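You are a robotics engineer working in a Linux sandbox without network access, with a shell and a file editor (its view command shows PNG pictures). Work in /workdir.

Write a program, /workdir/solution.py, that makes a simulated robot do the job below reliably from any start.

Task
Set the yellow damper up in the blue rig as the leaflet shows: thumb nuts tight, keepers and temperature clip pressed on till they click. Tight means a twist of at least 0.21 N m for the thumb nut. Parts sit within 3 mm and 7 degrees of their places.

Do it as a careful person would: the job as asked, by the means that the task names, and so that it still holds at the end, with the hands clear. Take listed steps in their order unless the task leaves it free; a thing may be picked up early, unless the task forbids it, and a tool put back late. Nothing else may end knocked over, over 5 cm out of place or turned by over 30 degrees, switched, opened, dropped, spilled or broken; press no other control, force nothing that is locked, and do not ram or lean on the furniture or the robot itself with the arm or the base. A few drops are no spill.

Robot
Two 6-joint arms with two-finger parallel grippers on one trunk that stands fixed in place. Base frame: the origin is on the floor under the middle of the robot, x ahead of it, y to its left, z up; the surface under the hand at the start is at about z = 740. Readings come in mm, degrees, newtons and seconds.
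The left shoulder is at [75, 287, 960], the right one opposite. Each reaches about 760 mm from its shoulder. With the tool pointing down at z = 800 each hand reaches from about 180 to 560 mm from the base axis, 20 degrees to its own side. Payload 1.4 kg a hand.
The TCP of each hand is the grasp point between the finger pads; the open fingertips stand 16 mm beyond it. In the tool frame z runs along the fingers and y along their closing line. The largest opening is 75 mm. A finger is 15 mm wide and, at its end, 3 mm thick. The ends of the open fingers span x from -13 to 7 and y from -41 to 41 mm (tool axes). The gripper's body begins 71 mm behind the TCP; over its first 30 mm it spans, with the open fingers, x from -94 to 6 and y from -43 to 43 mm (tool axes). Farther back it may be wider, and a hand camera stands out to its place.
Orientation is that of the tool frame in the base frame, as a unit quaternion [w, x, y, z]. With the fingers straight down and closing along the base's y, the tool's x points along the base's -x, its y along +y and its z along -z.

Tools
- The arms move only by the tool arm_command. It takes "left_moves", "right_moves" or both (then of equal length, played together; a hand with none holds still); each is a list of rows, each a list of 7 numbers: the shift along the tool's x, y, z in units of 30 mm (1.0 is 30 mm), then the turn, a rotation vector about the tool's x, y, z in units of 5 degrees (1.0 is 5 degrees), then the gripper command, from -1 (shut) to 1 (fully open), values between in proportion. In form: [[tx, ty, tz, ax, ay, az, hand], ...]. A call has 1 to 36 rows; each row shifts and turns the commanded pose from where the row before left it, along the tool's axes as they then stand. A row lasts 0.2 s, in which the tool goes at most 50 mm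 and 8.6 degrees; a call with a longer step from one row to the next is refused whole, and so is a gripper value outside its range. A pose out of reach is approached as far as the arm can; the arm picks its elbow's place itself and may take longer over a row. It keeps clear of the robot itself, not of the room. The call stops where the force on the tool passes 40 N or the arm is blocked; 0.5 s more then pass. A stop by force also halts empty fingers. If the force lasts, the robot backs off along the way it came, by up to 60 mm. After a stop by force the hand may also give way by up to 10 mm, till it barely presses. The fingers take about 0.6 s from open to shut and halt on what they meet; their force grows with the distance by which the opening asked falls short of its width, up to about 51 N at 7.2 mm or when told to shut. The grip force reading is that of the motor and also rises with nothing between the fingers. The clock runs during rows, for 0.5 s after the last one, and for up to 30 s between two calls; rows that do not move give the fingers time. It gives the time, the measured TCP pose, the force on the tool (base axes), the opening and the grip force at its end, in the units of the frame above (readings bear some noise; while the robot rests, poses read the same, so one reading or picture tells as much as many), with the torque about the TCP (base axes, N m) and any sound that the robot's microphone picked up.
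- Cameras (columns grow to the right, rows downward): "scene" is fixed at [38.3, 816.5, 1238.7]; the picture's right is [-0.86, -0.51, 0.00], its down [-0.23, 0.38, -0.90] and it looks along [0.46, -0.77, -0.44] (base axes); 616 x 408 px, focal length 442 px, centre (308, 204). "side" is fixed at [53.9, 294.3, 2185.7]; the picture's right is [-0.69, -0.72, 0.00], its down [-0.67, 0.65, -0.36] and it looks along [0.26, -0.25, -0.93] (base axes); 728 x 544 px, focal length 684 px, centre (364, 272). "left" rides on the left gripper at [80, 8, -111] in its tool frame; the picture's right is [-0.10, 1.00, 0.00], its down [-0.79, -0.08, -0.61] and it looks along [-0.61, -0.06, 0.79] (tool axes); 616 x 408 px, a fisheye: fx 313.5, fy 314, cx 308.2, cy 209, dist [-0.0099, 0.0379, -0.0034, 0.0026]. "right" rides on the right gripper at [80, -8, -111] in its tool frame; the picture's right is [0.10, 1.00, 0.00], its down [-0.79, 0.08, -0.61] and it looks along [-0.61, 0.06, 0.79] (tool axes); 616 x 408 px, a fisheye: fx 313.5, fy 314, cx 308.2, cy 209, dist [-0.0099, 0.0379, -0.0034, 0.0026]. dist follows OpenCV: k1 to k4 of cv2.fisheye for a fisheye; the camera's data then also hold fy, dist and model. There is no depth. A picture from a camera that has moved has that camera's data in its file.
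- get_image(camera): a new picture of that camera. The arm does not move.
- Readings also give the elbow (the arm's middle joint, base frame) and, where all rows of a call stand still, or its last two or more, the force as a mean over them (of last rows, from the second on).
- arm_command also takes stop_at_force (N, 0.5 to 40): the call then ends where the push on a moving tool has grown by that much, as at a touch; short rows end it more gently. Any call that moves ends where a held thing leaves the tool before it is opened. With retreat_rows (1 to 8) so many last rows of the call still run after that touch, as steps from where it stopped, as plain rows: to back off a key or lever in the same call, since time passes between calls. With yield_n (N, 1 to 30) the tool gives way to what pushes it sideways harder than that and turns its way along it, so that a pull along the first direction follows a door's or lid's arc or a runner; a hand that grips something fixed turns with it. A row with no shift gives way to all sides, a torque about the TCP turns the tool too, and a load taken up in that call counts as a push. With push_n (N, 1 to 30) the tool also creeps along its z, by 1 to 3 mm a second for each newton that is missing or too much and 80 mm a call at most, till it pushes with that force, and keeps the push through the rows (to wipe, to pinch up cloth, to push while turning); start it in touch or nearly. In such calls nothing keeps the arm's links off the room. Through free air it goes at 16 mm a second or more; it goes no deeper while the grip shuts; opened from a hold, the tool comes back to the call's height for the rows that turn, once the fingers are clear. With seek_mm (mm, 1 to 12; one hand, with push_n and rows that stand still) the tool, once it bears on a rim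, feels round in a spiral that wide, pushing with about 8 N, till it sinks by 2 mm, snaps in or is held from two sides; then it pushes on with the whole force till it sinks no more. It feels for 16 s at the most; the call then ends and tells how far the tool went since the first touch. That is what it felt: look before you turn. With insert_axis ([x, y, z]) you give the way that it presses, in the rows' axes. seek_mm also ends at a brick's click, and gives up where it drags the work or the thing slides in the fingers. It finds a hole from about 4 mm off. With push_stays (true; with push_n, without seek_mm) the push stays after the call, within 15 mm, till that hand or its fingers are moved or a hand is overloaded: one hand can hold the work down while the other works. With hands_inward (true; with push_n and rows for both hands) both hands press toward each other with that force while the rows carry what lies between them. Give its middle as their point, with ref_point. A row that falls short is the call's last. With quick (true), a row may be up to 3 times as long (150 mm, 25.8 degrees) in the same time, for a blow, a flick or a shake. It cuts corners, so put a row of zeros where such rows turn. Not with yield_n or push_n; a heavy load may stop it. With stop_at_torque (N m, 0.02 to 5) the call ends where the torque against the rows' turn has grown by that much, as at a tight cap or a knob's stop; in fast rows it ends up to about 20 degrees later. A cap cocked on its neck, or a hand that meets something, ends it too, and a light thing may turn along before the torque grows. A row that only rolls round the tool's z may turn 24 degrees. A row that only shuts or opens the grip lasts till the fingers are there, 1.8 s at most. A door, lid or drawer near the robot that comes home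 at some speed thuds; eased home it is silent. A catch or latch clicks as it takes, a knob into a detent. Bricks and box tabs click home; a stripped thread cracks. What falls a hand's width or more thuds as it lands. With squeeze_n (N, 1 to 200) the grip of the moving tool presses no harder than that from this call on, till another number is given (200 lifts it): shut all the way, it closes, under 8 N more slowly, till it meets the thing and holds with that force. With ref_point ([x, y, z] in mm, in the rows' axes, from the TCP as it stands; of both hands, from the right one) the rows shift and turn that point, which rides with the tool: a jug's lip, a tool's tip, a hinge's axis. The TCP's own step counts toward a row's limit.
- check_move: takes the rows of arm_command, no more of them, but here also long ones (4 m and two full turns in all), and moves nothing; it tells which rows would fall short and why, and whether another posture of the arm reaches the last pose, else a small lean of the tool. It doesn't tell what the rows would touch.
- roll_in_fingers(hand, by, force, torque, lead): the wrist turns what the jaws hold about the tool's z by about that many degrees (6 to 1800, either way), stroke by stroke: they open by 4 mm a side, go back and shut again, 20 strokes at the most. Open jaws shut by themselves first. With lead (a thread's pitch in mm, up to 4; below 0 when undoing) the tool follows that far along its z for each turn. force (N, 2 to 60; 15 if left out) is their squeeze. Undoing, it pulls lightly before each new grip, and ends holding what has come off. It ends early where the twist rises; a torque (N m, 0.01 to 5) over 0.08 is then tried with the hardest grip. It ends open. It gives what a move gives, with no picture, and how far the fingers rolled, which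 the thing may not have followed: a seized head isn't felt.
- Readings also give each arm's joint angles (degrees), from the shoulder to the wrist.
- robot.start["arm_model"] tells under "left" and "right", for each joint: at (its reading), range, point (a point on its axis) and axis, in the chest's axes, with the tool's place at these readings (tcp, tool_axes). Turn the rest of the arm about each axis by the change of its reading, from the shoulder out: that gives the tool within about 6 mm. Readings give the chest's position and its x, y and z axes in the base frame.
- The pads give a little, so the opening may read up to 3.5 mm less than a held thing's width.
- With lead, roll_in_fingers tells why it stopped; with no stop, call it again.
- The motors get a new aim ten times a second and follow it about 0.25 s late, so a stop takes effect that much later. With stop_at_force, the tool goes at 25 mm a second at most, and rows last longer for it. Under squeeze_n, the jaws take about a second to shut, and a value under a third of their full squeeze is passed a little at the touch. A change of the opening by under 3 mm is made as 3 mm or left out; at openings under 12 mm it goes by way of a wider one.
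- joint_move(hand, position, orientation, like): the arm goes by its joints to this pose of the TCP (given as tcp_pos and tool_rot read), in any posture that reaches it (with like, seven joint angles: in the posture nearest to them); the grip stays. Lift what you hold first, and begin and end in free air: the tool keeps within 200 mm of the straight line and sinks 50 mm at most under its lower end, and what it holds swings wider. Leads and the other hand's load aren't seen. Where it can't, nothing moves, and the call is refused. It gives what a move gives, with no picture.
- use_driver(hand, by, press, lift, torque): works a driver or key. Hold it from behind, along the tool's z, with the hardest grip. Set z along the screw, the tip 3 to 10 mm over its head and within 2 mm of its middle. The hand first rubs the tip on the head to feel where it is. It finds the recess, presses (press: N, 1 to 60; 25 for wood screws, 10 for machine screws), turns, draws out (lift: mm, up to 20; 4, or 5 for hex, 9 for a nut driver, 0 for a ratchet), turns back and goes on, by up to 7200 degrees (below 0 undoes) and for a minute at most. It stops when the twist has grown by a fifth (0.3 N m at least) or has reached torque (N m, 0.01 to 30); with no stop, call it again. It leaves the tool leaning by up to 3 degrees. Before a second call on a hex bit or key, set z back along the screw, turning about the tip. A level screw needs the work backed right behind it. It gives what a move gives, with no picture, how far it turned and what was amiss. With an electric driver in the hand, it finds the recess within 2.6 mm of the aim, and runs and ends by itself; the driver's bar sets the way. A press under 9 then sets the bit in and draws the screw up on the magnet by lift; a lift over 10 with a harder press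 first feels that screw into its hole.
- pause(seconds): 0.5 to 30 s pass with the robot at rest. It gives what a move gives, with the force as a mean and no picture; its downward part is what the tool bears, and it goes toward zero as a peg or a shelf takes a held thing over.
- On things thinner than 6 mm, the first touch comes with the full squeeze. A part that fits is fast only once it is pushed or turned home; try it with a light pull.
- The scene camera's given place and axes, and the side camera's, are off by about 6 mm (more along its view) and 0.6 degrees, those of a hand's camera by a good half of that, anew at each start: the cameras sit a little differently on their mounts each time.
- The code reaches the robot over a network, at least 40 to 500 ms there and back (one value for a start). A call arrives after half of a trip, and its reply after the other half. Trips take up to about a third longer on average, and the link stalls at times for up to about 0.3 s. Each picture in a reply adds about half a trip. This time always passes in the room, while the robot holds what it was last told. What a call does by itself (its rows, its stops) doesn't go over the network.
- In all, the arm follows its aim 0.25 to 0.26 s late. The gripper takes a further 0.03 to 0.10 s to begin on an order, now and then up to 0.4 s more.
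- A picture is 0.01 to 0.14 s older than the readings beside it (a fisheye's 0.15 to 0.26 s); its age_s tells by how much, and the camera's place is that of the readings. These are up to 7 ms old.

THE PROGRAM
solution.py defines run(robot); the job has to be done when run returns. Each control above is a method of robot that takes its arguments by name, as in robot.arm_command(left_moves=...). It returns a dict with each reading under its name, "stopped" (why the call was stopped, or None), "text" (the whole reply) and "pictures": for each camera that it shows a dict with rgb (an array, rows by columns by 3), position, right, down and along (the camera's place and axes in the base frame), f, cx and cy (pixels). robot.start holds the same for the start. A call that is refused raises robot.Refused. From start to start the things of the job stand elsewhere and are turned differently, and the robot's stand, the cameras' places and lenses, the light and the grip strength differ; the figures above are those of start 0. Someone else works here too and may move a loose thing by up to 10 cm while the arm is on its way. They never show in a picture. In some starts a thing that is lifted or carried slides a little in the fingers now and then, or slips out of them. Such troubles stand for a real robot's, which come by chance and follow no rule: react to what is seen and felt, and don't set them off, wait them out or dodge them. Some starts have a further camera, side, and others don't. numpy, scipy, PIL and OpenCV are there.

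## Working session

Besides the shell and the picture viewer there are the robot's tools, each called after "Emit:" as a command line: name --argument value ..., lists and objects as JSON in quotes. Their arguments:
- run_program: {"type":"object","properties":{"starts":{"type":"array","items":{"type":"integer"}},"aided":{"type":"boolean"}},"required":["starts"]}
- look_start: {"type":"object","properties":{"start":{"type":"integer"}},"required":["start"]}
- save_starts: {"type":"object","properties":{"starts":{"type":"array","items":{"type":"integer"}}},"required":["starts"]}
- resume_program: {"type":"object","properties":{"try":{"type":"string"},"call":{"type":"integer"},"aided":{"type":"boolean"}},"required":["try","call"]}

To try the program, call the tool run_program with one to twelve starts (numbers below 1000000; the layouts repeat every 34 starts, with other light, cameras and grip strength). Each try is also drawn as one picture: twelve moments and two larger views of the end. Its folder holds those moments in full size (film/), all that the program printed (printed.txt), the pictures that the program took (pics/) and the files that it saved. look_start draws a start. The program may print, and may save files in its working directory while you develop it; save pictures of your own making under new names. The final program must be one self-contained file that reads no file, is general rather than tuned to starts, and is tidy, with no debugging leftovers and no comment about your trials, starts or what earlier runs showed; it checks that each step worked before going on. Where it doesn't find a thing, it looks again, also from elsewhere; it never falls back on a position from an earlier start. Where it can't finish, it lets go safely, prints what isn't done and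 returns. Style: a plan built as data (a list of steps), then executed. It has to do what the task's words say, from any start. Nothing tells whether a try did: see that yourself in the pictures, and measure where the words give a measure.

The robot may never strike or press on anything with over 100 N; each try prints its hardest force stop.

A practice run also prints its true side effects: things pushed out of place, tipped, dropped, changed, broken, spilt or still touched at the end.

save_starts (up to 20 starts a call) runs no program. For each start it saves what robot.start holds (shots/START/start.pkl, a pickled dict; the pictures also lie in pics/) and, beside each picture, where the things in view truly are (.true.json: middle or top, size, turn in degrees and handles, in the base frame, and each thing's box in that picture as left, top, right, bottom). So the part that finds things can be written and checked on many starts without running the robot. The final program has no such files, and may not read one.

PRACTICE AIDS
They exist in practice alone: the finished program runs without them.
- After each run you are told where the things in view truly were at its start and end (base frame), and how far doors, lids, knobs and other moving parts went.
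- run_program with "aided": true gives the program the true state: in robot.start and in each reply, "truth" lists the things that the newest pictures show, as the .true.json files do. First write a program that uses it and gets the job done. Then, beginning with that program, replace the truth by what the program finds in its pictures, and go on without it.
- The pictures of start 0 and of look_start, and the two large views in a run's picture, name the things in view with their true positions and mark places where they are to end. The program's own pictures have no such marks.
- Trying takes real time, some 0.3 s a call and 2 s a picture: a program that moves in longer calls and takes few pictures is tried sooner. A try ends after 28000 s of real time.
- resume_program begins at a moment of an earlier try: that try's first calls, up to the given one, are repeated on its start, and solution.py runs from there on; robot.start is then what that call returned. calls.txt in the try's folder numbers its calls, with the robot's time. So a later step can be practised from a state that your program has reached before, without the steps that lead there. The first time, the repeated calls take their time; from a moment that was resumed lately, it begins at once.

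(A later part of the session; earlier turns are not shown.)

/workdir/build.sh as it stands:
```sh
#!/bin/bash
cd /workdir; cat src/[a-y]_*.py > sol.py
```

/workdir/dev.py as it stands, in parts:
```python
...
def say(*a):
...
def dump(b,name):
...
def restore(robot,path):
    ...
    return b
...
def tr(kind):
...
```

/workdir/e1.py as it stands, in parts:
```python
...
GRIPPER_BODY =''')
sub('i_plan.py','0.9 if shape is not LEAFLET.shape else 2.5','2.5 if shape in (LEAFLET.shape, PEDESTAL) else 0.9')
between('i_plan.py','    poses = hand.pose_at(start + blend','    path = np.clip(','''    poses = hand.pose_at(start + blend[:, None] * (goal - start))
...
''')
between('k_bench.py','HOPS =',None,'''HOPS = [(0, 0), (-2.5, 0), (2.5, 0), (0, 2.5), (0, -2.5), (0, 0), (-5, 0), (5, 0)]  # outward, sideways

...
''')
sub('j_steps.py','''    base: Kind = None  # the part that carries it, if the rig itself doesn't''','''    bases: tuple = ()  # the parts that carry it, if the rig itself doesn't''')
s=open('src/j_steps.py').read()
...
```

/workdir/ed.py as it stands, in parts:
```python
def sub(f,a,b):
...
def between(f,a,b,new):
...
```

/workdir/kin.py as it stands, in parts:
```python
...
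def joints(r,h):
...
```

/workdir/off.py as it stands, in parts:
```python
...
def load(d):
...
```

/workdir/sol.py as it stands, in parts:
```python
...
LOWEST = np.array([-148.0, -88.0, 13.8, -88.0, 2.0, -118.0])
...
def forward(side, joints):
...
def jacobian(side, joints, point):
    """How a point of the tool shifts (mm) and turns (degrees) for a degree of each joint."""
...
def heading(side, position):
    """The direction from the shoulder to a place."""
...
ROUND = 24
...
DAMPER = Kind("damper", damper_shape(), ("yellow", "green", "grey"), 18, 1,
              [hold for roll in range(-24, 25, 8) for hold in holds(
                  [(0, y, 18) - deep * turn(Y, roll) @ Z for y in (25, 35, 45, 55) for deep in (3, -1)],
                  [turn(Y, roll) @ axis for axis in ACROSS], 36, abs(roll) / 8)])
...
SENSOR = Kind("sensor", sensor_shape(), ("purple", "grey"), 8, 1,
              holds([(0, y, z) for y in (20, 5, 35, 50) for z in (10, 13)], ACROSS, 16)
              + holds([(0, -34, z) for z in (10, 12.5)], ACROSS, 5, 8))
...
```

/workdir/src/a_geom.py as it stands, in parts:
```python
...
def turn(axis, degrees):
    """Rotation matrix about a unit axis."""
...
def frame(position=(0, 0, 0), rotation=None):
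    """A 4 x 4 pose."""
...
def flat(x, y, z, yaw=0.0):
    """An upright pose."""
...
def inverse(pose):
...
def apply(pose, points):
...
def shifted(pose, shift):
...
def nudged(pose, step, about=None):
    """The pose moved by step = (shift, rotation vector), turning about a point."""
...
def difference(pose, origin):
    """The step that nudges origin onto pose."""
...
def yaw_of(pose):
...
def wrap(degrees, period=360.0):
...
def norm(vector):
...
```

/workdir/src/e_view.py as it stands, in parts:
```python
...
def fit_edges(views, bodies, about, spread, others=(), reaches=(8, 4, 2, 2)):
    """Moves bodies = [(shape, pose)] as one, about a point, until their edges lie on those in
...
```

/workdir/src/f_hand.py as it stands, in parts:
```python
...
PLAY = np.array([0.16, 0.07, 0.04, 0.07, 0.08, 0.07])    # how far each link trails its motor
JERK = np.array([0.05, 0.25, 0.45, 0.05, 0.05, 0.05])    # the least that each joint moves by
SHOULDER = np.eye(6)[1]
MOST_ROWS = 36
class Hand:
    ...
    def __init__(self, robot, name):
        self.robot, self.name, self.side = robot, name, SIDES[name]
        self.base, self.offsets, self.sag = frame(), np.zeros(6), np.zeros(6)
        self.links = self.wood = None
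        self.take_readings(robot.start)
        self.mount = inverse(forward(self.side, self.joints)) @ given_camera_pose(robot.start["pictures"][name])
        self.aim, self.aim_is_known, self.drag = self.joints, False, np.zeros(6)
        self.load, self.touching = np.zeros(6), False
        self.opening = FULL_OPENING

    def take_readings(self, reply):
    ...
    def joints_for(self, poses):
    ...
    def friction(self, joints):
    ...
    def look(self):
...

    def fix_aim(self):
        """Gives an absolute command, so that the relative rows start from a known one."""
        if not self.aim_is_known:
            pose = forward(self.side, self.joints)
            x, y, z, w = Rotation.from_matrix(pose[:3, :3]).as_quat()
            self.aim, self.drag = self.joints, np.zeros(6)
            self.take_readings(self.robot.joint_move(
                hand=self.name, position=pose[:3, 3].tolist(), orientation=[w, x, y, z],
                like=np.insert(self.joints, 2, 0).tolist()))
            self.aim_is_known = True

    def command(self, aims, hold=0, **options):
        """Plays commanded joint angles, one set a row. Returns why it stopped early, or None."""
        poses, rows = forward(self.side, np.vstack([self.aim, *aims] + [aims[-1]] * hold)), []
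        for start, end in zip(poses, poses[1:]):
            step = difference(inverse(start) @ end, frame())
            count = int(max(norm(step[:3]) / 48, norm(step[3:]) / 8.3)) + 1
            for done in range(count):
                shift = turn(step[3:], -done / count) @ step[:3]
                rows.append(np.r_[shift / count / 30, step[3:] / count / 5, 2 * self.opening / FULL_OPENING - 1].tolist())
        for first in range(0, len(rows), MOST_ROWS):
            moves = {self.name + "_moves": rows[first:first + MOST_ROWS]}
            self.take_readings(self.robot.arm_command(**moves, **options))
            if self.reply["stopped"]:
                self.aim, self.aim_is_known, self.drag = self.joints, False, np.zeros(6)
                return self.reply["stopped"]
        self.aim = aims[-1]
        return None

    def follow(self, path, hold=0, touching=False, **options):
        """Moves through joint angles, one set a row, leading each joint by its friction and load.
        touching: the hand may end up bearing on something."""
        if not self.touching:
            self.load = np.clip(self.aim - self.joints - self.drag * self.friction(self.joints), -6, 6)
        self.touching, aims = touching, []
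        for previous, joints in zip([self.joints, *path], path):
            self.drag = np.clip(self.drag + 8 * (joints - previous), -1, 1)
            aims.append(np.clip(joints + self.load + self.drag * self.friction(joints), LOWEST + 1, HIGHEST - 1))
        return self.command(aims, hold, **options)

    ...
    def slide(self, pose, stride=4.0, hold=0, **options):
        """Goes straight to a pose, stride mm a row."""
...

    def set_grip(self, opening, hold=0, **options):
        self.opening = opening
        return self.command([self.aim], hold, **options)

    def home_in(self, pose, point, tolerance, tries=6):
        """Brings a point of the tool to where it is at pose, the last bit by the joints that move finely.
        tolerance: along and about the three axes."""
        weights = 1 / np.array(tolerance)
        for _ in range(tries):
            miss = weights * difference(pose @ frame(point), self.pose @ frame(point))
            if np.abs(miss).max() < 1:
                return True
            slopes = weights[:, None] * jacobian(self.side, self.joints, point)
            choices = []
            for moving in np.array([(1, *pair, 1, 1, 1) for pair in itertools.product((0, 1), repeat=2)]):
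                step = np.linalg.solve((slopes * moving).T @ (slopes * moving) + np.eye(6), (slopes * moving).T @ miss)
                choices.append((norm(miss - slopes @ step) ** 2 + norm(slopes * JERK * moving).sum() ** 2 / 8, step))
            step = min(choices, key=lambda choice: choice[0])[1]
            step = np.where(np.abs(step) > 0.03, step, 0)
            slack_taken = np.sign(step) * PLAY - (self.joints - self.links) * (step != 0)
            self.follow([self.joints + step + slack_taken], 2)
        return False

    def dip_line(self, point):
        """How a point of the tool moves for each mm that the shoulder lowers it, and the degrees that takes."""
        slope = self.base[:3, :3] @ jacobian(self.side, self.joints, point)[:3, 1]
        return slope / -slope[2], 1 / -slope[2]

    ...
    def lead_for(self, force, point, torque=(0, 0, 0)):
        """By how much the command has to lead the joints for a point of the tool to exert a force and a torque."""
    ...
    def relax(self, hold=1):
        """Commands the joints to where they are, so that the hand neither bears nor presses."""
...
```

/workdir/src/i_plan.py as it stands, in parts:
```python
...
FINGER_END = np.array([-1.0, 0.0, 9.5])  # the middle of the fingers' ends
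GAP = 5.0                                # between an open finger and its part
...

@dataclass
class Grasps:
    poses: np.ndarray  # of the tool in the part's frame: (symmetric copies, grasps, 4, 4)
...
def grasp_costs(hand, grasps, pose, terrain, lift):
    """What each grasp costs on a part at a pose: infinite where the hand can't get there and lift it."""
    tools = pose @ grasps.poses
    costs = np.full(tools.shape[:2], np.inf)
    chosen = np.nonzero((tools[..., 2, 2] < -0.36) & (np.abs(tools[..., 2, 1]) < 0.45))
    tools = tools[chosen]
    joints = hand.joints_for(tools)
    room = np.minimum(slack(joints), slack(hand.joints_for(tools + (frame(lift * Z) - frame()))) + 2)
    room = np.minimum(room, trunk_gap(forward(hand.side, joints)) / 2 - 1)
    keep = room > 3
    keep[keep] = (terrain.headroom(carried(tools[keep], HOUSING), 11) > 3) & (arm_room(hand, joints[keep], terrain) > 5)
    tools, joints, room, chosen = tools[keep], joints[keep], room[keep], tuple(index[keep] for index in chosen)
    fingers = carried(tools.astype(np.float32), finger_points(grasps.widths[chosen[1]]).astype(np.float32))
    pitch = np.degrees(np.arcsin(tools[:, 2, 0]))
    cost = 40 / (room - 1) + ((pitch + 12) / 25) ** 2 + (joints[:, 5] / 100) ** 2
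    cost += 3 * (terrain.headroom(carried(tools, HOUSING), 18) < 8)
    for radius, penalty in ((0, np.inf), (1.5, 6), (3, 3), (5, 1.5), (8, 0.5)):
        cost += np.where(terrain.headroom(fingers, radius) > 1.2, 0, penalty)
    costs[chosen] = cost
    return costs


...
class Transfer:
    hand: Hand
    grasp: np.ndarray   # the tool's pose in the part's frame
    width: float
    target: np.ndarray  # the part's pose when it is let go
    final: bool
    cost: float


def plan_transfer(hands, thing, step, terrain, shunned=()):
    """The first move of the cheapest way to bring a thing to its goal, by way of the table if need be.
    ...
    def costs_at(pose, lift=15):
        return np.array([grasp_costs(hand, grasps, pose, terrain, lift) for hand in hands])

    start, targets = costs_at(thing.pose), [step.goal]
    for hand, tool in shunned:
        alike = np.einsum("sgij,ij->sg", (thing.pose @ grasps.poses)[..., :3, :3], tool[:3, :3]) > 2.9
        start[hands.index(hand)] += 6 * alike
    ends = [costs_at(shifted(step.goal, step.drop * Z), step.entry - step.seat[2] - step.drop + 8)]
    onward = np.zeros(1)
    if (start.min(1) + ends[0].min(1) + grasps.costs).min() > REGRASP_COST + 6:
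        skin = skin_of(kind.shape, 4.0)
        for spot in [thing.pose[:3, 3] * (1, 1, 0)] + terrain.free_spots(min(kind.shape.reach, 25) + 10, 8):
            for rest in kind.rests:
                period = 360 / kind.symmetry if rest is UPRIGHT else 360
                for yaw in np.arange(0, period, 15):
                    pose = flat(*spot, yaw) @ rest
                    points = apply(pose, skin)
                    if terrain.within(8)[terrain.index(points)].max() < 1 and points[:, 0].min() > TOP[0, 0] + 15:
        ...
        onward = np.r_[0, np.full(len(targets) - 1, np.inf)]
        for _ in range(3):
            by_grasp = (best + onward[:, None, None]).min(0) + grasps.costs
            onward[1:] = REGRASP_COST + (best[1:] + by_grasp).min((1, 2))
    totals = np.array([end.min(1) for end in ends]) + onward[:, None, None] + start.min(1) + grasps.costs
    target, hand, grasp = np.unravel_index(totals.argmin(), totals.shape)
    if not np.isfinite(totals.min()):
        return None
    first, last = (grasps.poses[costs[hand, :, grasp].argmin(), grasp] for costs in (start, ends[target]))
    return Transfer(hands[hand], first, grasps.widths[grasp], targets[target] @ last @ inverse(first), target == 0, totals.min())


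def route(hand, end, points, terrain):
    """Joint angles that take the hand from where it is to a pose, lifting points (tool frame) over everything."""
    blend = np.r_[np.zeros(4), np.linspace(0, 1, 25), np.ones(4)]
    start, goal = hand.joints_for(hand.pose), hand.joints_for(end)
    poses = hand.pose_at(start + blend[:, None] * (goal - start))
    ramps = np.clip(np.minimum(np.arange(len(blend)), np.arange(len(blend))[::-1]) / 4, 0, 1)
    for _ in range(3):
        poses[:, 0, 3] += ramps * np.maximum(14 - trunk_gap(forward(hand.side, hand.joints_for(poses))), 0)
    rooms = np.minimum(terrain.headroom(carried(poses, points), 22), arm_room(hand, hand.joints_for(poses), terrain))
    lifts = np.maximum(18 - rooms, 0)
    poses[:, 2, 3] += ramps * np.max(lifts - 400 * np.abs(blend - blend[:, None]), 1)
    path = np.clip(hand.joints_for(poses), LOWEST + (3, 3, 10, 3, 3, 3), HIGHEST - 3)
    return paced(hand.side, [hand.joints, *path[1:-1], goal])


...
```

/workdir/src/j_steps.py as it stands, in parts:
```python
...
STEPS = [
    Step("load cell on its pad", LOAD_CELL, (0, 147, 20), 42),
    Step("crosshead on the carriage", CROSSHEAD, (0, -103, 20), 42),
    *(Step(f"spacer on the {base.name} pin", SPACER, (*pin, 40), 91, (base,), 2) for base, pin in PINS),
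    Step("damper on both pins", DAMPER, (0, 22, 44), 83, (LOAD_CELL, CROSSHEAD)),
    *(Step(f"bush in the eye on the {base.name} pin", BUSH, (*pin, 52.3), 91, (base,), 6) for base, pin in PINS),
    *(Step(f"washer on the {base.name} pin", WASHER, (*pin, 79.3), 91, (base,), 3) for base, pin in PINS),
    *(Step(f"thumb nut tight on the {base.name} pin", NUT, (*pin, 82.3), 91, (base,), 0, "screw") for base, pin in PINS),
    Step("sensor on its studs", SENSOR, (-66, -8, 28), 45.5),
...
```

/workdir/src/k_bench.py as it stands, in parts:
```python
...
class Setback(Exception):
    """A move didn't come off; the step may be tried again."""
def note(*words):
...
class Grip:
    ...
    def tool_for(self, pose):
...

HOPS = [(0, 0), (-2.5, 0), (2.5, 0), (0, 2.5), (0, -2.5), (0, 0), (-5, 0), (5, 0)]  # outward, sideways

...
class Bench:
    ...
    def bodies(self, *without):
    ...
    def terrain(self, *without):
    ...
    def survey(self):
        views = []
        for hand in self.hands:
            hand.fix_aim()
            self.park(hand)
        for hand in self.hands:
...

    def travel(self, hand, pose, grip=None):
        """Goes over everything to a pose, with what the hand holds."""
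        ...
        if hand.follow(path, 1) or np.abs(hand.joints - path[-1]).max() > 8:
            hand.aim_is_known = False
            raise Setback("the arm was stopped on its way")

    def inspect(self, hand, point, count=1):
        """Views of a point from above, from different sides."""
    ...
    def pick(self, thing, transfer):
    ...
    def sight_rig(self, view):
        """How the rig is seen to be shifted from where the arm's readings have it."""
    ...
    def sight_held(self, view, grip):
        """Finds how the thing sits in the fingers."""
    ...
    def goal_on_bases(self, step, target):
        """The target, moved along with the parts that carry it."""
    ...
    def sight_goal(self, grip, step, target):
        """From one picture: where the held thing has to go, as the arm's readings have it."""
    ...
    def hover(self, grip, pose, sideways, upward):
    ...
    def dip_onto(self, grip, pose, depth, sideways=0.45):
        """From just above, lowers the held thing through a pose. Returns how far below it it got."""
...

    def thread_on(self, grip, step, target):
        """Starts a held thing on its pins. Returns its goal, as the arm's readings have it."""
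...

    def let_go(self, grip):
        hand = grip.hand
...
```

```bash
cd /workdir
python - <<'E'
from ed import *
sub('f_hand.py','''JERK = np.array([0.05, 0.25, 0.45, 0.05, 0.05, 0.05])    # the least that each joint moves by
''','''JERK = np.array([[0.05, 0.2, 0.35, 0.12, 0.08, 0.08],    # how far each joint may miss a step onward
                 [0.08, 0.3, 0.45, 0.22, 0.12, 0.12]])   # and a step back
SUBSETS = np.array(list(itertools.product((0, 1), repeat=6)))[1:]
''')
between('f_hand.py','    def home_in(','    def dip_line','''    def finest_step(self, miss, slopes):
        """The change of the joints that is likeliest to undo a miss."""
        chosen = slopes * SUBSETS[:, None]
        steps = np.linalg.solve(np.swapaxes(chosen, 1, 2) @ chosen + np.eye(6), (miss @ chosen)[..., None])[..., 0]
        jerks = np.where(steps * self.drag > 0, *JERK) * SUBSETS
        step = steps[np.argmin(norm(miss - steps @ slopes.T) ** 2 + jerks ** 2 @ (slopes ** 2).sum(0) / 2)]
        return np.where(np.abs(step) > 0.02, step, 0)

    def home_in(self, pose, point, tolerance, tries=10):
        """Creeps till a point of the tool is where it is at pose. tolerance: along and about the three axes."""
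        weights, band, stuck = 1 / np.array(tolerance), 2 * (self.friction(self.joints) + PLAY), np.zeros(6)
        for _ in range(tries):
            miss = weights * difference(pose @ frame(point), self.pose @ frame(point))
            if np.abs(miss).max() < 1:
                return
            step = self.finest_step(miss, weights[:, None] * jacobian(self.side, self.joints, point))
            way, before = np.sign(step), self.links
            take_up = band * np.where(way * self.drag > 0, 0.06 * stuck, 0.4 * (1 + np.abs(self.drag)))
            self.drag = np.where(way, way, self.drag)
            self.command(np.linspace(self.aim, self.aim + step + way * take_up, 4)[1:], 2)
            stuck = np.where(way, way * (self.links - before) < np.abs(step) / 4, stuck)

''')
sub('f_hand.py','''    def follow(self, path, hold=0, touching=False, **options):
        """Moves through joint angles, one set a row, leading each joint by its friction and load.
        touching: the hand may end up bearing on something."""''','''    def follow(self, path, hold=0, touching=False, lead=0, **options):
        """Moves through joint angles, one set a row, leading each joint by its friction and load.
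        touching: the hand may end up bearing on something. lead: what it takes to press on that."""''')
sub('f_hand.py','joints + self.load + self.drag * self.friction(joints), LOWEST','joints + self.load + lead + self.drag * self.friction(joints), LOWEST')
sub('f_hand.py','''    def set_grip(''','''    def wheel(self, tool, centre, first, last, hold=1, **options):
        """Goes from one angle to another of a tool pose that turns about the upright through a centre."""
        angles = np.linspace(first, last, int(abs(last - first) / 7.5) + 2)[1:]
        path = self.joints_for(np.array([nudged(tool, np.r_[np.zeros(5), angle], centre) for angle in angles]))
        return self.follow(path, hold, **options)

    def set_grip(''')
between('f_hand.py','    def fix_aim(','    def command(','''    def fix_aim(self, anew=False):
        """Gives an absolute command, so that the relative rows start from a known one."""
        if anew or not self.aim_is_known:
            pose = forward(self.side, self.aim)
            x, y, z, w = Rotation.from_matrix(pose[:3, :3]).as_quat()
            self.take_readings(self.robot.joint_move(
                hand=self.name, position=pose[:3, 3].tolist(), orientation=[w, x, y, z],
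                like=np.insert(self.aim, 2, 0).tolist()))
            self.aim_is_known = True

    def lose_aim(self):
        self.aim, self.aim_is_known, self.drag = self.joints, False, np.zeros(6)

''')
sub('f_hand.py','''                self.aim, self.aim_is_known, self.drag = self.joints, False, np.zeros(6)
                return''','''                self.lose_aim()
                return''')
sub('k_bench.py','''        hand.fix_aim()
        path = route''','''        hand.fix_aim(anew=True)
        path = route''')
sub('k_bench.py','''            hand.aim_is_known = False
''','''            hand.lose_aim()
''')
sub('i_plan.py','''@dataclass
class Transfer:''','''def strokes(costs):
    """For the costs (..., copies, grasps) on a nut: the cost and the degrees of the best clockwise stroke from each."""
    worst = np.maximum.accumulate([np.roll(costs, count, -2) for count in range(9)])[1:]
    totals = np.moveaxis(worst, 0, -1) + 24 / np.arange(1, 9)
    return totals.min(-1) - 3, (totals.argmin(-1) + 1) * 360 / ROUND


@dataclass
class Transfer:''')
sub('i_plan.py','''    final: bool
    cost: float
''','''    final: bool
    stroke: float       # how far the hand can turn it there
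    cost: float
''')
sub('i_plan.py','''    onward = np.zeros(1)
''','''    onward, (stroke_costs, stroke_angles) = np.zeros(1), strokes(ends[0])
    if step.finish == "screw":
        ends[0] = stroke_costs
''')
between('i_plan.py','    first, last = (grasps','def route','''    copies = [costs[hand, :, grasp].argmin() for costs in (start, ends[target])]
    first, last = grasps.poses[copies, grasp]
    return Transfer(hands[hand], first, grasps.widths[grasp], targets[target] @ last @ inverse(first), target == 0,
                    stroke_angles[hand, copies[1], grasp], totals.min())


''')
sub('i_plan.py','''(joints[:, 5] / 100) ** 2
''','''(joints[:, 5] / 100) ** 2 + np.maximum(3 - joints[:, 2] / 20, 0) ** 2
''')
sub('j_steps.py','(*pin, 52.3)','(*pin, 52.8)');sub('j_steps.py','(*pin, 79.3)','(*pin, 80)');sub('j_steps.py','(*pin, 82.3)','(*pin, 83)')
between('k_bench.py','    def thread_on(','    def let_go','''    def thread_on(self, grip, step, transfer):
        """Starts a held thing on its pins. Returns its goal, as the arm's readings have it."""
        hand, target, lift = grip.hand, transfer.target, step.entry - step.seat[2]
        self.travel(hand, grip.tool_for(shifted(target, (lift + 12) * Z)), grip)
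        self.hover(grip, shifted(self.sight_goal(grip, step, target), (lift + 6) * Z), 1.5, 3)
        for hop in HOPS:
            goal = self.sight_goal(grip, step, target)
            away = heading(hand.side, apply(inverse(hand.base), goal[:3, 3]))
            sunk = self.dip_onto(grip, shifted(goal, turn(Z, away) @ (*hop, lift)), 8)
            if self.catches_thread(grip, transfer.stroke) if step.finish == "screw" else sunk > 4:
                return shifted(goal, turn(Z, away) @ (*hop, 0))
            hand.slide(grip.tool_for(shifted(goal, (lift + 7) * Z)))
        raise Setback("it wouldn't go on")

    def catches_thread(self, grip, stroke):
        """Gives a nut a first turn on its pin, and tries it with a light pull."""
        hand, centre = grip.hand, grip.pose[:3, 3]
        hand.wheel(hand.pose, centre, 0, -min(stroke, 45), touching=True, lead=hand.lead_for(-3 * Z, grip.held[:3, 3]))
        low = grip.pose[2, 3]
        hand.slide(shifted(hand.pose, 10 * Z), hold=2, touching=True)
        note("pulled", grip.pose[2, 3] - low, grip.pose[:3, 3] - centre)
        return grip.pose[2, 3] - low < 3.5

    def screw_down(self, grip, step, goal, stroke):
        """Turns a nut that has caught its thread, stroke by stroke, till it is tight."""
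        hand, turned, free, length = grip.hand, min(stroke, 45), [], stroke
        while turned < MOST_TURNING:
            nut = shifted(goal, max(step.entry - 1 - THREAD_PITCH * turned / 360 - step.seat[2], 0) * Z)
            tool, centre = grip.tool_for(nut), nut[:3, 3]
            hand.relax()
            hand.set_grip(grip.width + 2 * GAP, 1)
            hand.wheel(tool, centre, wrap(yaw_of(grip.pose) - yaw_of(nut)), length - stroke, 2)
            hand.set_grip(0, 1)
            if abs(hand.width - grip.width) > 3:
                raise Setback("the fingers lost the nut")
            stopped = hand.wheel(tool, centre, length - stroke, -stroke, 3, touching=True,
                                 **{"stop_at_torque": 0.15} if length > LAST_STROKE else {})
            turned += length if not stopped else length / 2
            twist = hand.torque[2] - np.median(free or hand.torque[2])
            note("stroke", length, stopped, turned, hand.torque, twist, grip.pose[:3, 3] - centre)
            if not stopped and twist > TIGHT:
                return
            if not stopped and twist < 0.08:
                free.append(hand.torque[2])
            length = LAST_STROKE if stopped or twist >= 0.08 else stroke
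        raise Setback("it doesn't get tight")

''')
sub('k_bench.py','HOPS = [','''THREAD_PITCH, MOST_TURNING, LAST_STROKE = 1.5, 2600, 12
TIGHT = 0.42  # N m, twice what the leaflet asks
HOPS = [''')
E
cat > ex.py <<'E'
from dev import *
def fetch(b,i):
    step=STEPS[i];hs=b.hands
    while True:
        th=max([t for t in b.loose if t.kind is step.kind],key=lambda t:t.pose[1,3])
        T=plan_transfer(hs,th,step,b.terrain(th));h=T.hand;tl=th.pose@T.grasp
        say('==',step.label,h.name,T.cost,T.width,T.final,T.stroke,'pitch',-np.degrees(np.arcsin(tl[2,0])),'at',apply(T.grasp,FINGER_END))
        g=b.pick(th,T)
        if T.final: return g,T
        b.travel(h,g.tool_for(shifted(T.target,20*Z)),g)
        b.sight_held(h.look(),g);say('set down',b.dip_onto(g,T.target,3,1.0))
        b.let_go(g);th.pose=flat(*th.pose[:2,3],T.target[2,3])@frame(rotation=T.target[:3,:3]);say(tr(th.kind))
def done(b,i,g,T):
    th=g.thing;h=g.hand;b.let_go(g)
    th.pose=b.goal_on_bases(STEPS[i],T.target);b.loose.remove(th);b.placed.append(th)
    if th.kind in(DAMPER,SENSOR): vs=[v for y in (1,-1) for v in b.inspect(h,apply(th.pose,(0,y*(th.kind.shape.reach-20),20)))]
    else: vs=[h.look()]
    for v in vs: v.pose=inverse(b.sight_rig(v))@v.pose
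    f=fit_edges(vs,[th.body],th.pose[:3,3],(2,2,3,.5,.5,2),b.bodies(th))
    for v in vs: note('after',v,[(th.kind.shape,nudged(th.pose,f.step))],f,tr(th.kind))
    th.pose=nudged(th.pose,f.step*(1,1,0,0,0,1))
    dump(b,'c%d'%(i+1))
def simple(b,i):
    st=STEPS[i];g,T=fetch(b,i);goal=b.thread_on(g,st,T);h=g.hand
    if st.kind is DAMPER:
        b.hover(g,shifted(goal,6*Z),1,2);goal=b.sight_goal(g,st,T.target);b.dip_onto(g,goal,3)
    elif st.finish=='screw': b.screw_down(g,st,goal,T.stroke)
    else: h.slide(g.tool_for(shifted(goal,(st.drop-2)*Z)),4,2,touching=True)
    say('down',difference(g.pose,goal),h.force)
    done(b,i,g,T)
E
cat > solution.py <<'E'
import sys; sys.path.insert(0,'/workdir')
from ex import *
def run(robot):
    b=restore(robot,'/workdir/runs/021_start0/c9.pkl')
    for i in (9,10,11): simple(b,i)
E
./build.sh; python -c "import ex"
```

```text
(no output)
```

Emit:
resume_program --try "021_start0" --call 421 --aided true

```text
start 0: the program ran to its end; ended at 1411 s after 359 calls; force stops 0; side effects: none; picture: runs/031_start0/film.png
truly, at the start (base frame, mm): load cell middle [594.0, 312.0, 775.0], turned -65.0 degrees; crosshead block middle [373.0, -368.0, 775.0], turned 142.0 degrees; test damper middle [298.0, -68.0, 758.0], turned -89.0 degrees; eye spacer middle [378.0, 448.0, 746.0], turned 140.0 degrees; eye bush middle [646.0, 138.0, 753.0], turned 30.0 degrees; eye washer middle [413.0, 335.0, 760.0], turned -57.0 degrees; load weight middle [560.0, -331.0, 747.0], turned 106.0 degrees; eye spacer middle [398.0, -213.0, 746.0], turned -94.0 degrees; eye bush middle [413.0, -89.0, 753.0], turned -24.0 degrees; eye washer middle [446.0, 285.0, 760.0], turned -57.0 degrees; load weight middle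 [468.0, -519.0, 747.0], turned 161.0 degrees; stroke sensor middle [350.0, -67.0, 748.0], turned -88.0 degrees; load saddle middle [723.0, -280.0, 762.0], turned 171.0 degrees; thumb nut middle [474.0, 434.0, 748.0], turned 126.0 degrees; sensor keeper middle [339.0, 119.0, 747.0], turned -66.0 degrees; thumb nut middle [629.0, -270.0, 748.0], turned 53.0 degrees
truly, at the end (base frame, mm): load cell middle [514.0, 156.0, 795.0], turned -92.0 degrees; crosshead block middle [514.0, -138.0, 795.0], turned -90.0 degrees; test damper middle [513.0, 0.0, 802.0], turned -90.0 degrees; eye spacer middle [513.0, 125.0, 786.0], turned 80.0 degrees; eye bush middle [513.0, 125.0, 806.0], turned -2.0 degrees; eye washer middle [513.0, 125.0, 821.0], turned -176.0 degrees; load weight middle [560.0, -331.0, 747.0], turned 106.0 degrees; eye spacer middle [514.0, -125.0, 786.0], turned -92.0 degrees; eye bush middle [514.0, -125.0, 806.0], turned -33.0 degrees; eye washer middle [514.0, -126.0, 821.0], turned -155.0 degrees; load weight middle [468.0, -519.0, 747.0], turned 161.0 degrees; stroke sensor middle [449.0, -30.0, 778.0], turned -90.0 degrees; load saddle middle [723.0, -280.0, 762.0], turned 171.0 degrees; thumb nut middle [514.0, 125.0, 831.0], turned -163.0 degrees; sensor keeper middle [339.0, 119.0, 747.0], turned -66.0 degrees; thumb nut middle [514.0, -125.0, 831.0], turned 148.0 degrees
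```

```bash
cd /workdir; cat runs/031_start0/log.txt | grep -v -E 'rig step|base step' | cut -c1-200 | sed 's/stopped in row.*measured one/STOP/'; grep -v '[}] $' runs/031_start0/calls.log | cut -c1-300 | head
```

```text
[421 683] == thumb nut tight on the load cell pin left 4.03 30 True 120.00 pitch 22.50 at [ 0.   0.  11.5]
[425 691] pick look step [ 0.47  0.32  0.38 -0.   -0.   -0.  ] sup 0.52 n 157
[438 712] shut 29.00 30 [ 0.11 -0.03  1.03 -0.14 -0.21 -0.1 ]
[443 720] held step [ 0.27 -0.27  0.21 -0.51  0.5  -0.01] sup 0.43 n 100
[447 725] held step [-0.14  0.17 -0.07 -0.71  0.65  0.01] sup 0.45 n 99
[452 732] dip [-0.1  -0.35  0.  ] [ 1.67  0.07  0.2  -0.17] -> [-0.54 -0.2  -1.31] [-4.3  3.1  4. ]
[454 736] pulled 1.26 [0.83 0.69 1.3 ]
[459 748] stroke 120.00 None 165.00 [0.03 0.25 0.09] 0.00 [ 0.12 -1.13 -2.62]
[464 762] stroke 120.00 None 285.00 [-0.01  0.13  0.1 ] 0.01 [ 0.55 -1.07 -2.44]
[469 776] stroke 120.00 None 405.00 [-0.02  0.09  0.07] -0.02 [-0.04  0.01 -3.04]
[474 790] stroke 120.00 None 525.00 [-0.04  0.06  0.05] -0.04 [ 0.43 -0.11 -2.75]
[479 805] stroke 120.00 None 645.00 [-0.05  0.23  0.07] -0.01 [ 0.14 -0.26 -2.81]
[484 818] stroke 120.00 None 765.00 [0.01 0.14 0.09] 0.02 [ 0.21 -0.3  -3.12]
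[489 832] stroke 120.00 None 885.00 [-0.01  0.12  0.07] -0.01 [ 0.26 -0.54 -2.34]
[494 846] stroke 120.00 None 1005.00 [-0.05  0.16  0.06] -0.01 [ 0.08 -0.24 -2.73]
[499 860] stroke 120.00 None 1125.00 [0.04 0.15 0.06] -0.01 [ 0.25 -0.7  -2.85]
[504 870] stroke 120.00 STOP 1185.00 [ 0.38  0.23 -0.09] -0.16 [-0.94 -0.16 -1.74]
[510 880] stroke 12 None 1197.00 [ 0.   -0.19  0.08] 0.01 [ 0.94  0.07 -1.06]
[515 896] stroke 120.00 None 1317.00 [-0.02  0.07  0.07] 0.00 [ 0.37 -0.75 -2.64]
[520 912] stroke 120.00 None 1437.00 [0.04 0.11 0.08] 0.01 [ 0.42 -0.83 -3.12]
[525 928] stroke 120.00 None 1557.00 [0.09 0.12 0.08] 0.01 [ 0.44 -0.95 -3.25]
[530 942] stroke 120.00 None 1677.00 [-0.03  0.19  0.04] -0.03 [ 0.27 -0.86 -3.03]
[535 955] stroke 120.00 STOP 1737.00 [ 0.15  0.11 -0.17] -0.24 [ 0.37 -1.05 -2.56]
[541 963] stroke 12 None 1749.00 [ 0.12 -0.02  0.22] 0.15 [ 0.83 -0.2  -0.76]
[546 970] stroke 12 None 1761.00 [ 0.22 -0.02  0.29] 0.22 [-0.12  2.57 -3.42]
[551 976] stroke 12 None 1773.00 [0.1  0.1  0.41] 0.34 [-0.24  2.1  -3.68]
[556 983] stroke 12 None 1785.00 [0.04 0.05 0.14] 0.07 [-0.41  3.31 -4.05]
[561 992] stroke 120.00 STOP 1845.00 [-0.27 -0.23 -0.4 ] -0.47 [ 0.86  1.65 -1.36]
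[567 1003] stroke 12 None 1857.00 [ 0.05 -0.01  0.34] 0.27 [ 0.94 -1.35 -0.99]
[572 1010] stroke 12 None 1869.00 [0.16 0.   0.5 ] 0.43 [ 0.14  1.12 -2.74]
[572 1010] down [   0.14    1.12   -2.74   -0.4     0.99 -117.49] [-3.3 -0.5  0. ]
[577 1015] after step [-0.32 -0.42 -0.79 -0.12  0.   -0.  ] sup 0.65 n 157 [([513.0, 125.0, 831.0], -164.0, 0, [823.0, 839.0]), ([629.0, -270.0, 748.0], 53.0, 0, [740.0, 756.0])]
[577 1015] checkpoint c10
[577 1015] == thumb nut tight on the crosshead pin right 6.49 30 True 105.00 pitch 37.50 at [ 0.  0. 13.]
[583 1032] pick look step [-0.41 -0.71 -0.61  0.   -0.   -0.  ] sup 0.47 n 157
[588 1040] shut 29.00 30 [ 0.52 -0.94 -0.61  0.11 -0.17 -0.65]
[593 1048] held step [ 0.08 -0.06  0.13 -0.82  0.23 -0.01] sup 0.57 n 99
[596 1050] held step [ 0.09 -0.07  0.1  -0.89  0.21  0.01] sup 0.58 n 99
[602 1060] dip [-0.11  0.25  0.  ] [ 3.54 -0.2  -0.13  0.19] -> [ 0.35 -0.45  0.26] [-4.  -0.9  4.6]
[604 1064] pulled 0.78 [-0.72 -0.03 -0.48]
[609 1075] stroke 105.00 None 150.00 [-0.11  0.16  0.06] 0.00 [ 0.13  0.52 -2.38]
[614 1088] stroke 105.00 None 255.00 [-0.16  0.15  0.12] 0.06 [ 0.79  0.26 -3.12]
[619 1101] stroke 105.00 None 360.00 [-0.18  0.14  0.09] 0.00 [ 0.82 -0.1  -2.64]
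[624 1114] stroke 105.00 None 465.00 [-0.19  0.15  0.11] 0.02 [ 1.17 -0.05 -1.72]
[629 1126] stroke 105.00 None 570.00 [-0.25  0.18  0.07] -0.03 [ 0.6   0.12 -1.46]
[634 1139] stroke 105.00 None 675.00 [-0.19  0.14  0.09] 0.00 [ 0.88  0.22 -1.76]
[639 1152] stroke 105.00 None 780.00 [-0.07  0.14  0.08] -0.01 [ 0.75 -0.09 -1.57]
[644 1165] stroke 105.00 None 885.00 [-0.11  0.17  0.12] 0.03 [ 0.06  0.7  -0.91]
[649 1178] stroke 105.00 None 990.00 [-0.06  0.13  0.05] -0.04 [ 0.97  0.07 -0.58]
[654 1191] stroke 105.00 None 1095.00 [-0.13  0.19  0.07] -0.02 [ 0.83  0.06 -1.1 ]
[659 1204] stroke 105.00 None 1200.00 [-0.11 -0.03  0.1 ] 0.02 [-0.26  1.03 -1.07]
[664 1217] stroke 105.00 None 1305.00 [-0.17  0.21  0.08] -0.01 [ 1.1  -0.07 -0.36]
[669 1229] stroke 105.00 None 1410.00 [-0.2   0.17  0.08] -0.00 [ 1.58 -0.19  0.06]
[674 1242] stroke 105.00 None 1515.00 [-0.16  0.2   0.08] 0.00 [ 0.45  0.2  -1.09]
[679 1256] stroke 105.00 None 1620.00 [-0.2   0.22  0.08] 0.00 [ 0.13  0.5  -0.43]
[684 1269] stroke 105.00 None 1725.00 [-0.17  0.18  0.12] 0.04 [ 1.03  0.11 -0.51]
[689 1278] stroke 105.00 STOP 1777.50 [ 0.14  0.21 -0.22] -0.30 [ 1.25 -1.09  0.07]
[695 1288] stroke 12 None 1789.50 [0.14 0.07 0.25] 0.17 [ 0.39  1.18 -1.8 ]
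[700 1294] stroke 12 None 1801.50 [ 0.07 -0.07  0.3 ] 0.22 [-0.81  2.08 -1.34]
[705 1301] stroke 12 None 1813.50 [0.04 0.25 0.34] 0.26 [-1.73  2.   -2.08]
[710 1308] stroke 12 None 1825.50 [0.   0.16 0.33] 0.25 [-0.71  1.58 -1.82]
[715 1315] stroke 12 None 1837.50 [0.02 0.16 0.26] 0.18 [-0.11  1.13 -1.62]
[720 1322] stroke 12 None 1849.50 [0.   0.16 0.27] 0.19 [-0.11  1.1  -1.55]
[725 1328] stroke 12 None 1861.50 [0.03 0.11 0.36] 0.28 [-0.61  1.52 -2.57]
[730 1335] stroke 12 None 1873.50 [0.03 0.05 0.31] 0.23 [ 0.59  0.8  -1.31]
[735 1342] stroke 12 None 1885.50 [0.03 0.06 0.35] 0.27 [-1.07  1.45 -1.7 ]
[740 1349] stroke 12 None 1897.50 [0.11 0.1  0.54] 0.46 [-1.68  2.01 -2.31]
[740 1349] down [  -1.68    2.01   -2.31   -0.88    0.93 -103.09] [-2.5 -2.  -0.2]
[745 1355] after step [-0.4   0.34 -0.48 -0.09 -0.14  0.  ] sup 0.65 n 158 [([514.0, 125.0, 831.0], -163.0, 0, [823.0, 839.0]), ([514.0, -125.0, 831.0], 148.0, 0, [823.0, 839.0])]
[745 1355] checkpoint c11
[745 1355] == sensor on its studs right 4.69 16 True 120.00 pitch 30.00 at [ 0.  5. 13.]
[749 1364] pick look step [ 1.49  0.2  -0.53 -0.    0.   -0.16] sup 0.69 n 330
[752 1369] shut 15.00 16 [-0.05  0.56  0.68  0.05  0.09  0.1 ]
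[757 1376] held step [ 0.1  -0.37 -0.5   0.31 -0.07  0.09] sup 0.54 n 156
[760 1379] held step [ 0.15 -0.21 -0.33  1.   -0.06  0.04] sup 0.52 n 156
[768 1392] dip [-0.18 -0.28  0.  ] [4.   0.04 0.41 0.01] -> [-0.15 -0.98 -6.59] [-4.6 -1.2 -0.3]
[769 1394] down [-0.83  1.44  0.85  0.85  0.71 -0.22] [-0.3 -1.7  6.1]
[780 1411] after step [ 0.57  0.89  2.78 -0.1  -0.08 -0.07] sup 0.65 n 525 [([449.0, -30.0, 778.0], -90.0, 0, [770.0, 786.0])]
[780 1411] after step [ 0.57  0.89  2.78 -0.1  -0.08 -0.07] sup 0.65 n 525 [([449.0, -30.0, 778.0], -90.0, 0, [770.0, 786.0])]
[780 1411] checkpoint c12
504 arm_command 870.2 left [509.3, 124.9, 843.2] F[-3.3, 0.2, -2.6] T[0.38, 0.23, -0.09] w29.2 {'left_moves': 21, 'stop_at_torque': 0.15} stopped in row 5 (left hand): the torque grew by the amount asked; the commanded pose is now the measured one
535 arm_command 955.2 left [512.1, 128.9, 840.9] F[1.8, -0.2, -1.1] T[0.15, 0.11, -0.17] w28.8 {'left_moves': 21, 'stop_at_torque': 0.15} stopped in row 15 (left hand): the torque grew by the amount asked; the commanded pose is now the measured one
561 arm_command 992.5 left [510.8, 124.5, 841.4] F[-4.0, 4.2, -2.5] T[-0.27, -0.23, -0.4] w28.8 {'left_moves': 21, 'stop_at_torque': 0.15} stopped in row 3 (left hand): the torque grew by the amount asked; the commanded pose is now the measured one
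689 arm_command 1278.3 right [513.6, -133.8, 833.4] F[-1.2, -0.9, -0.5] T[0.14, 0.21, -0.22] w28.8 {'right_moves': 18, 'stop_at_torque': 0.15} stopped in row 4 (right hand): the torque grew by the amount asked; the commanded pose is now the measured one
```

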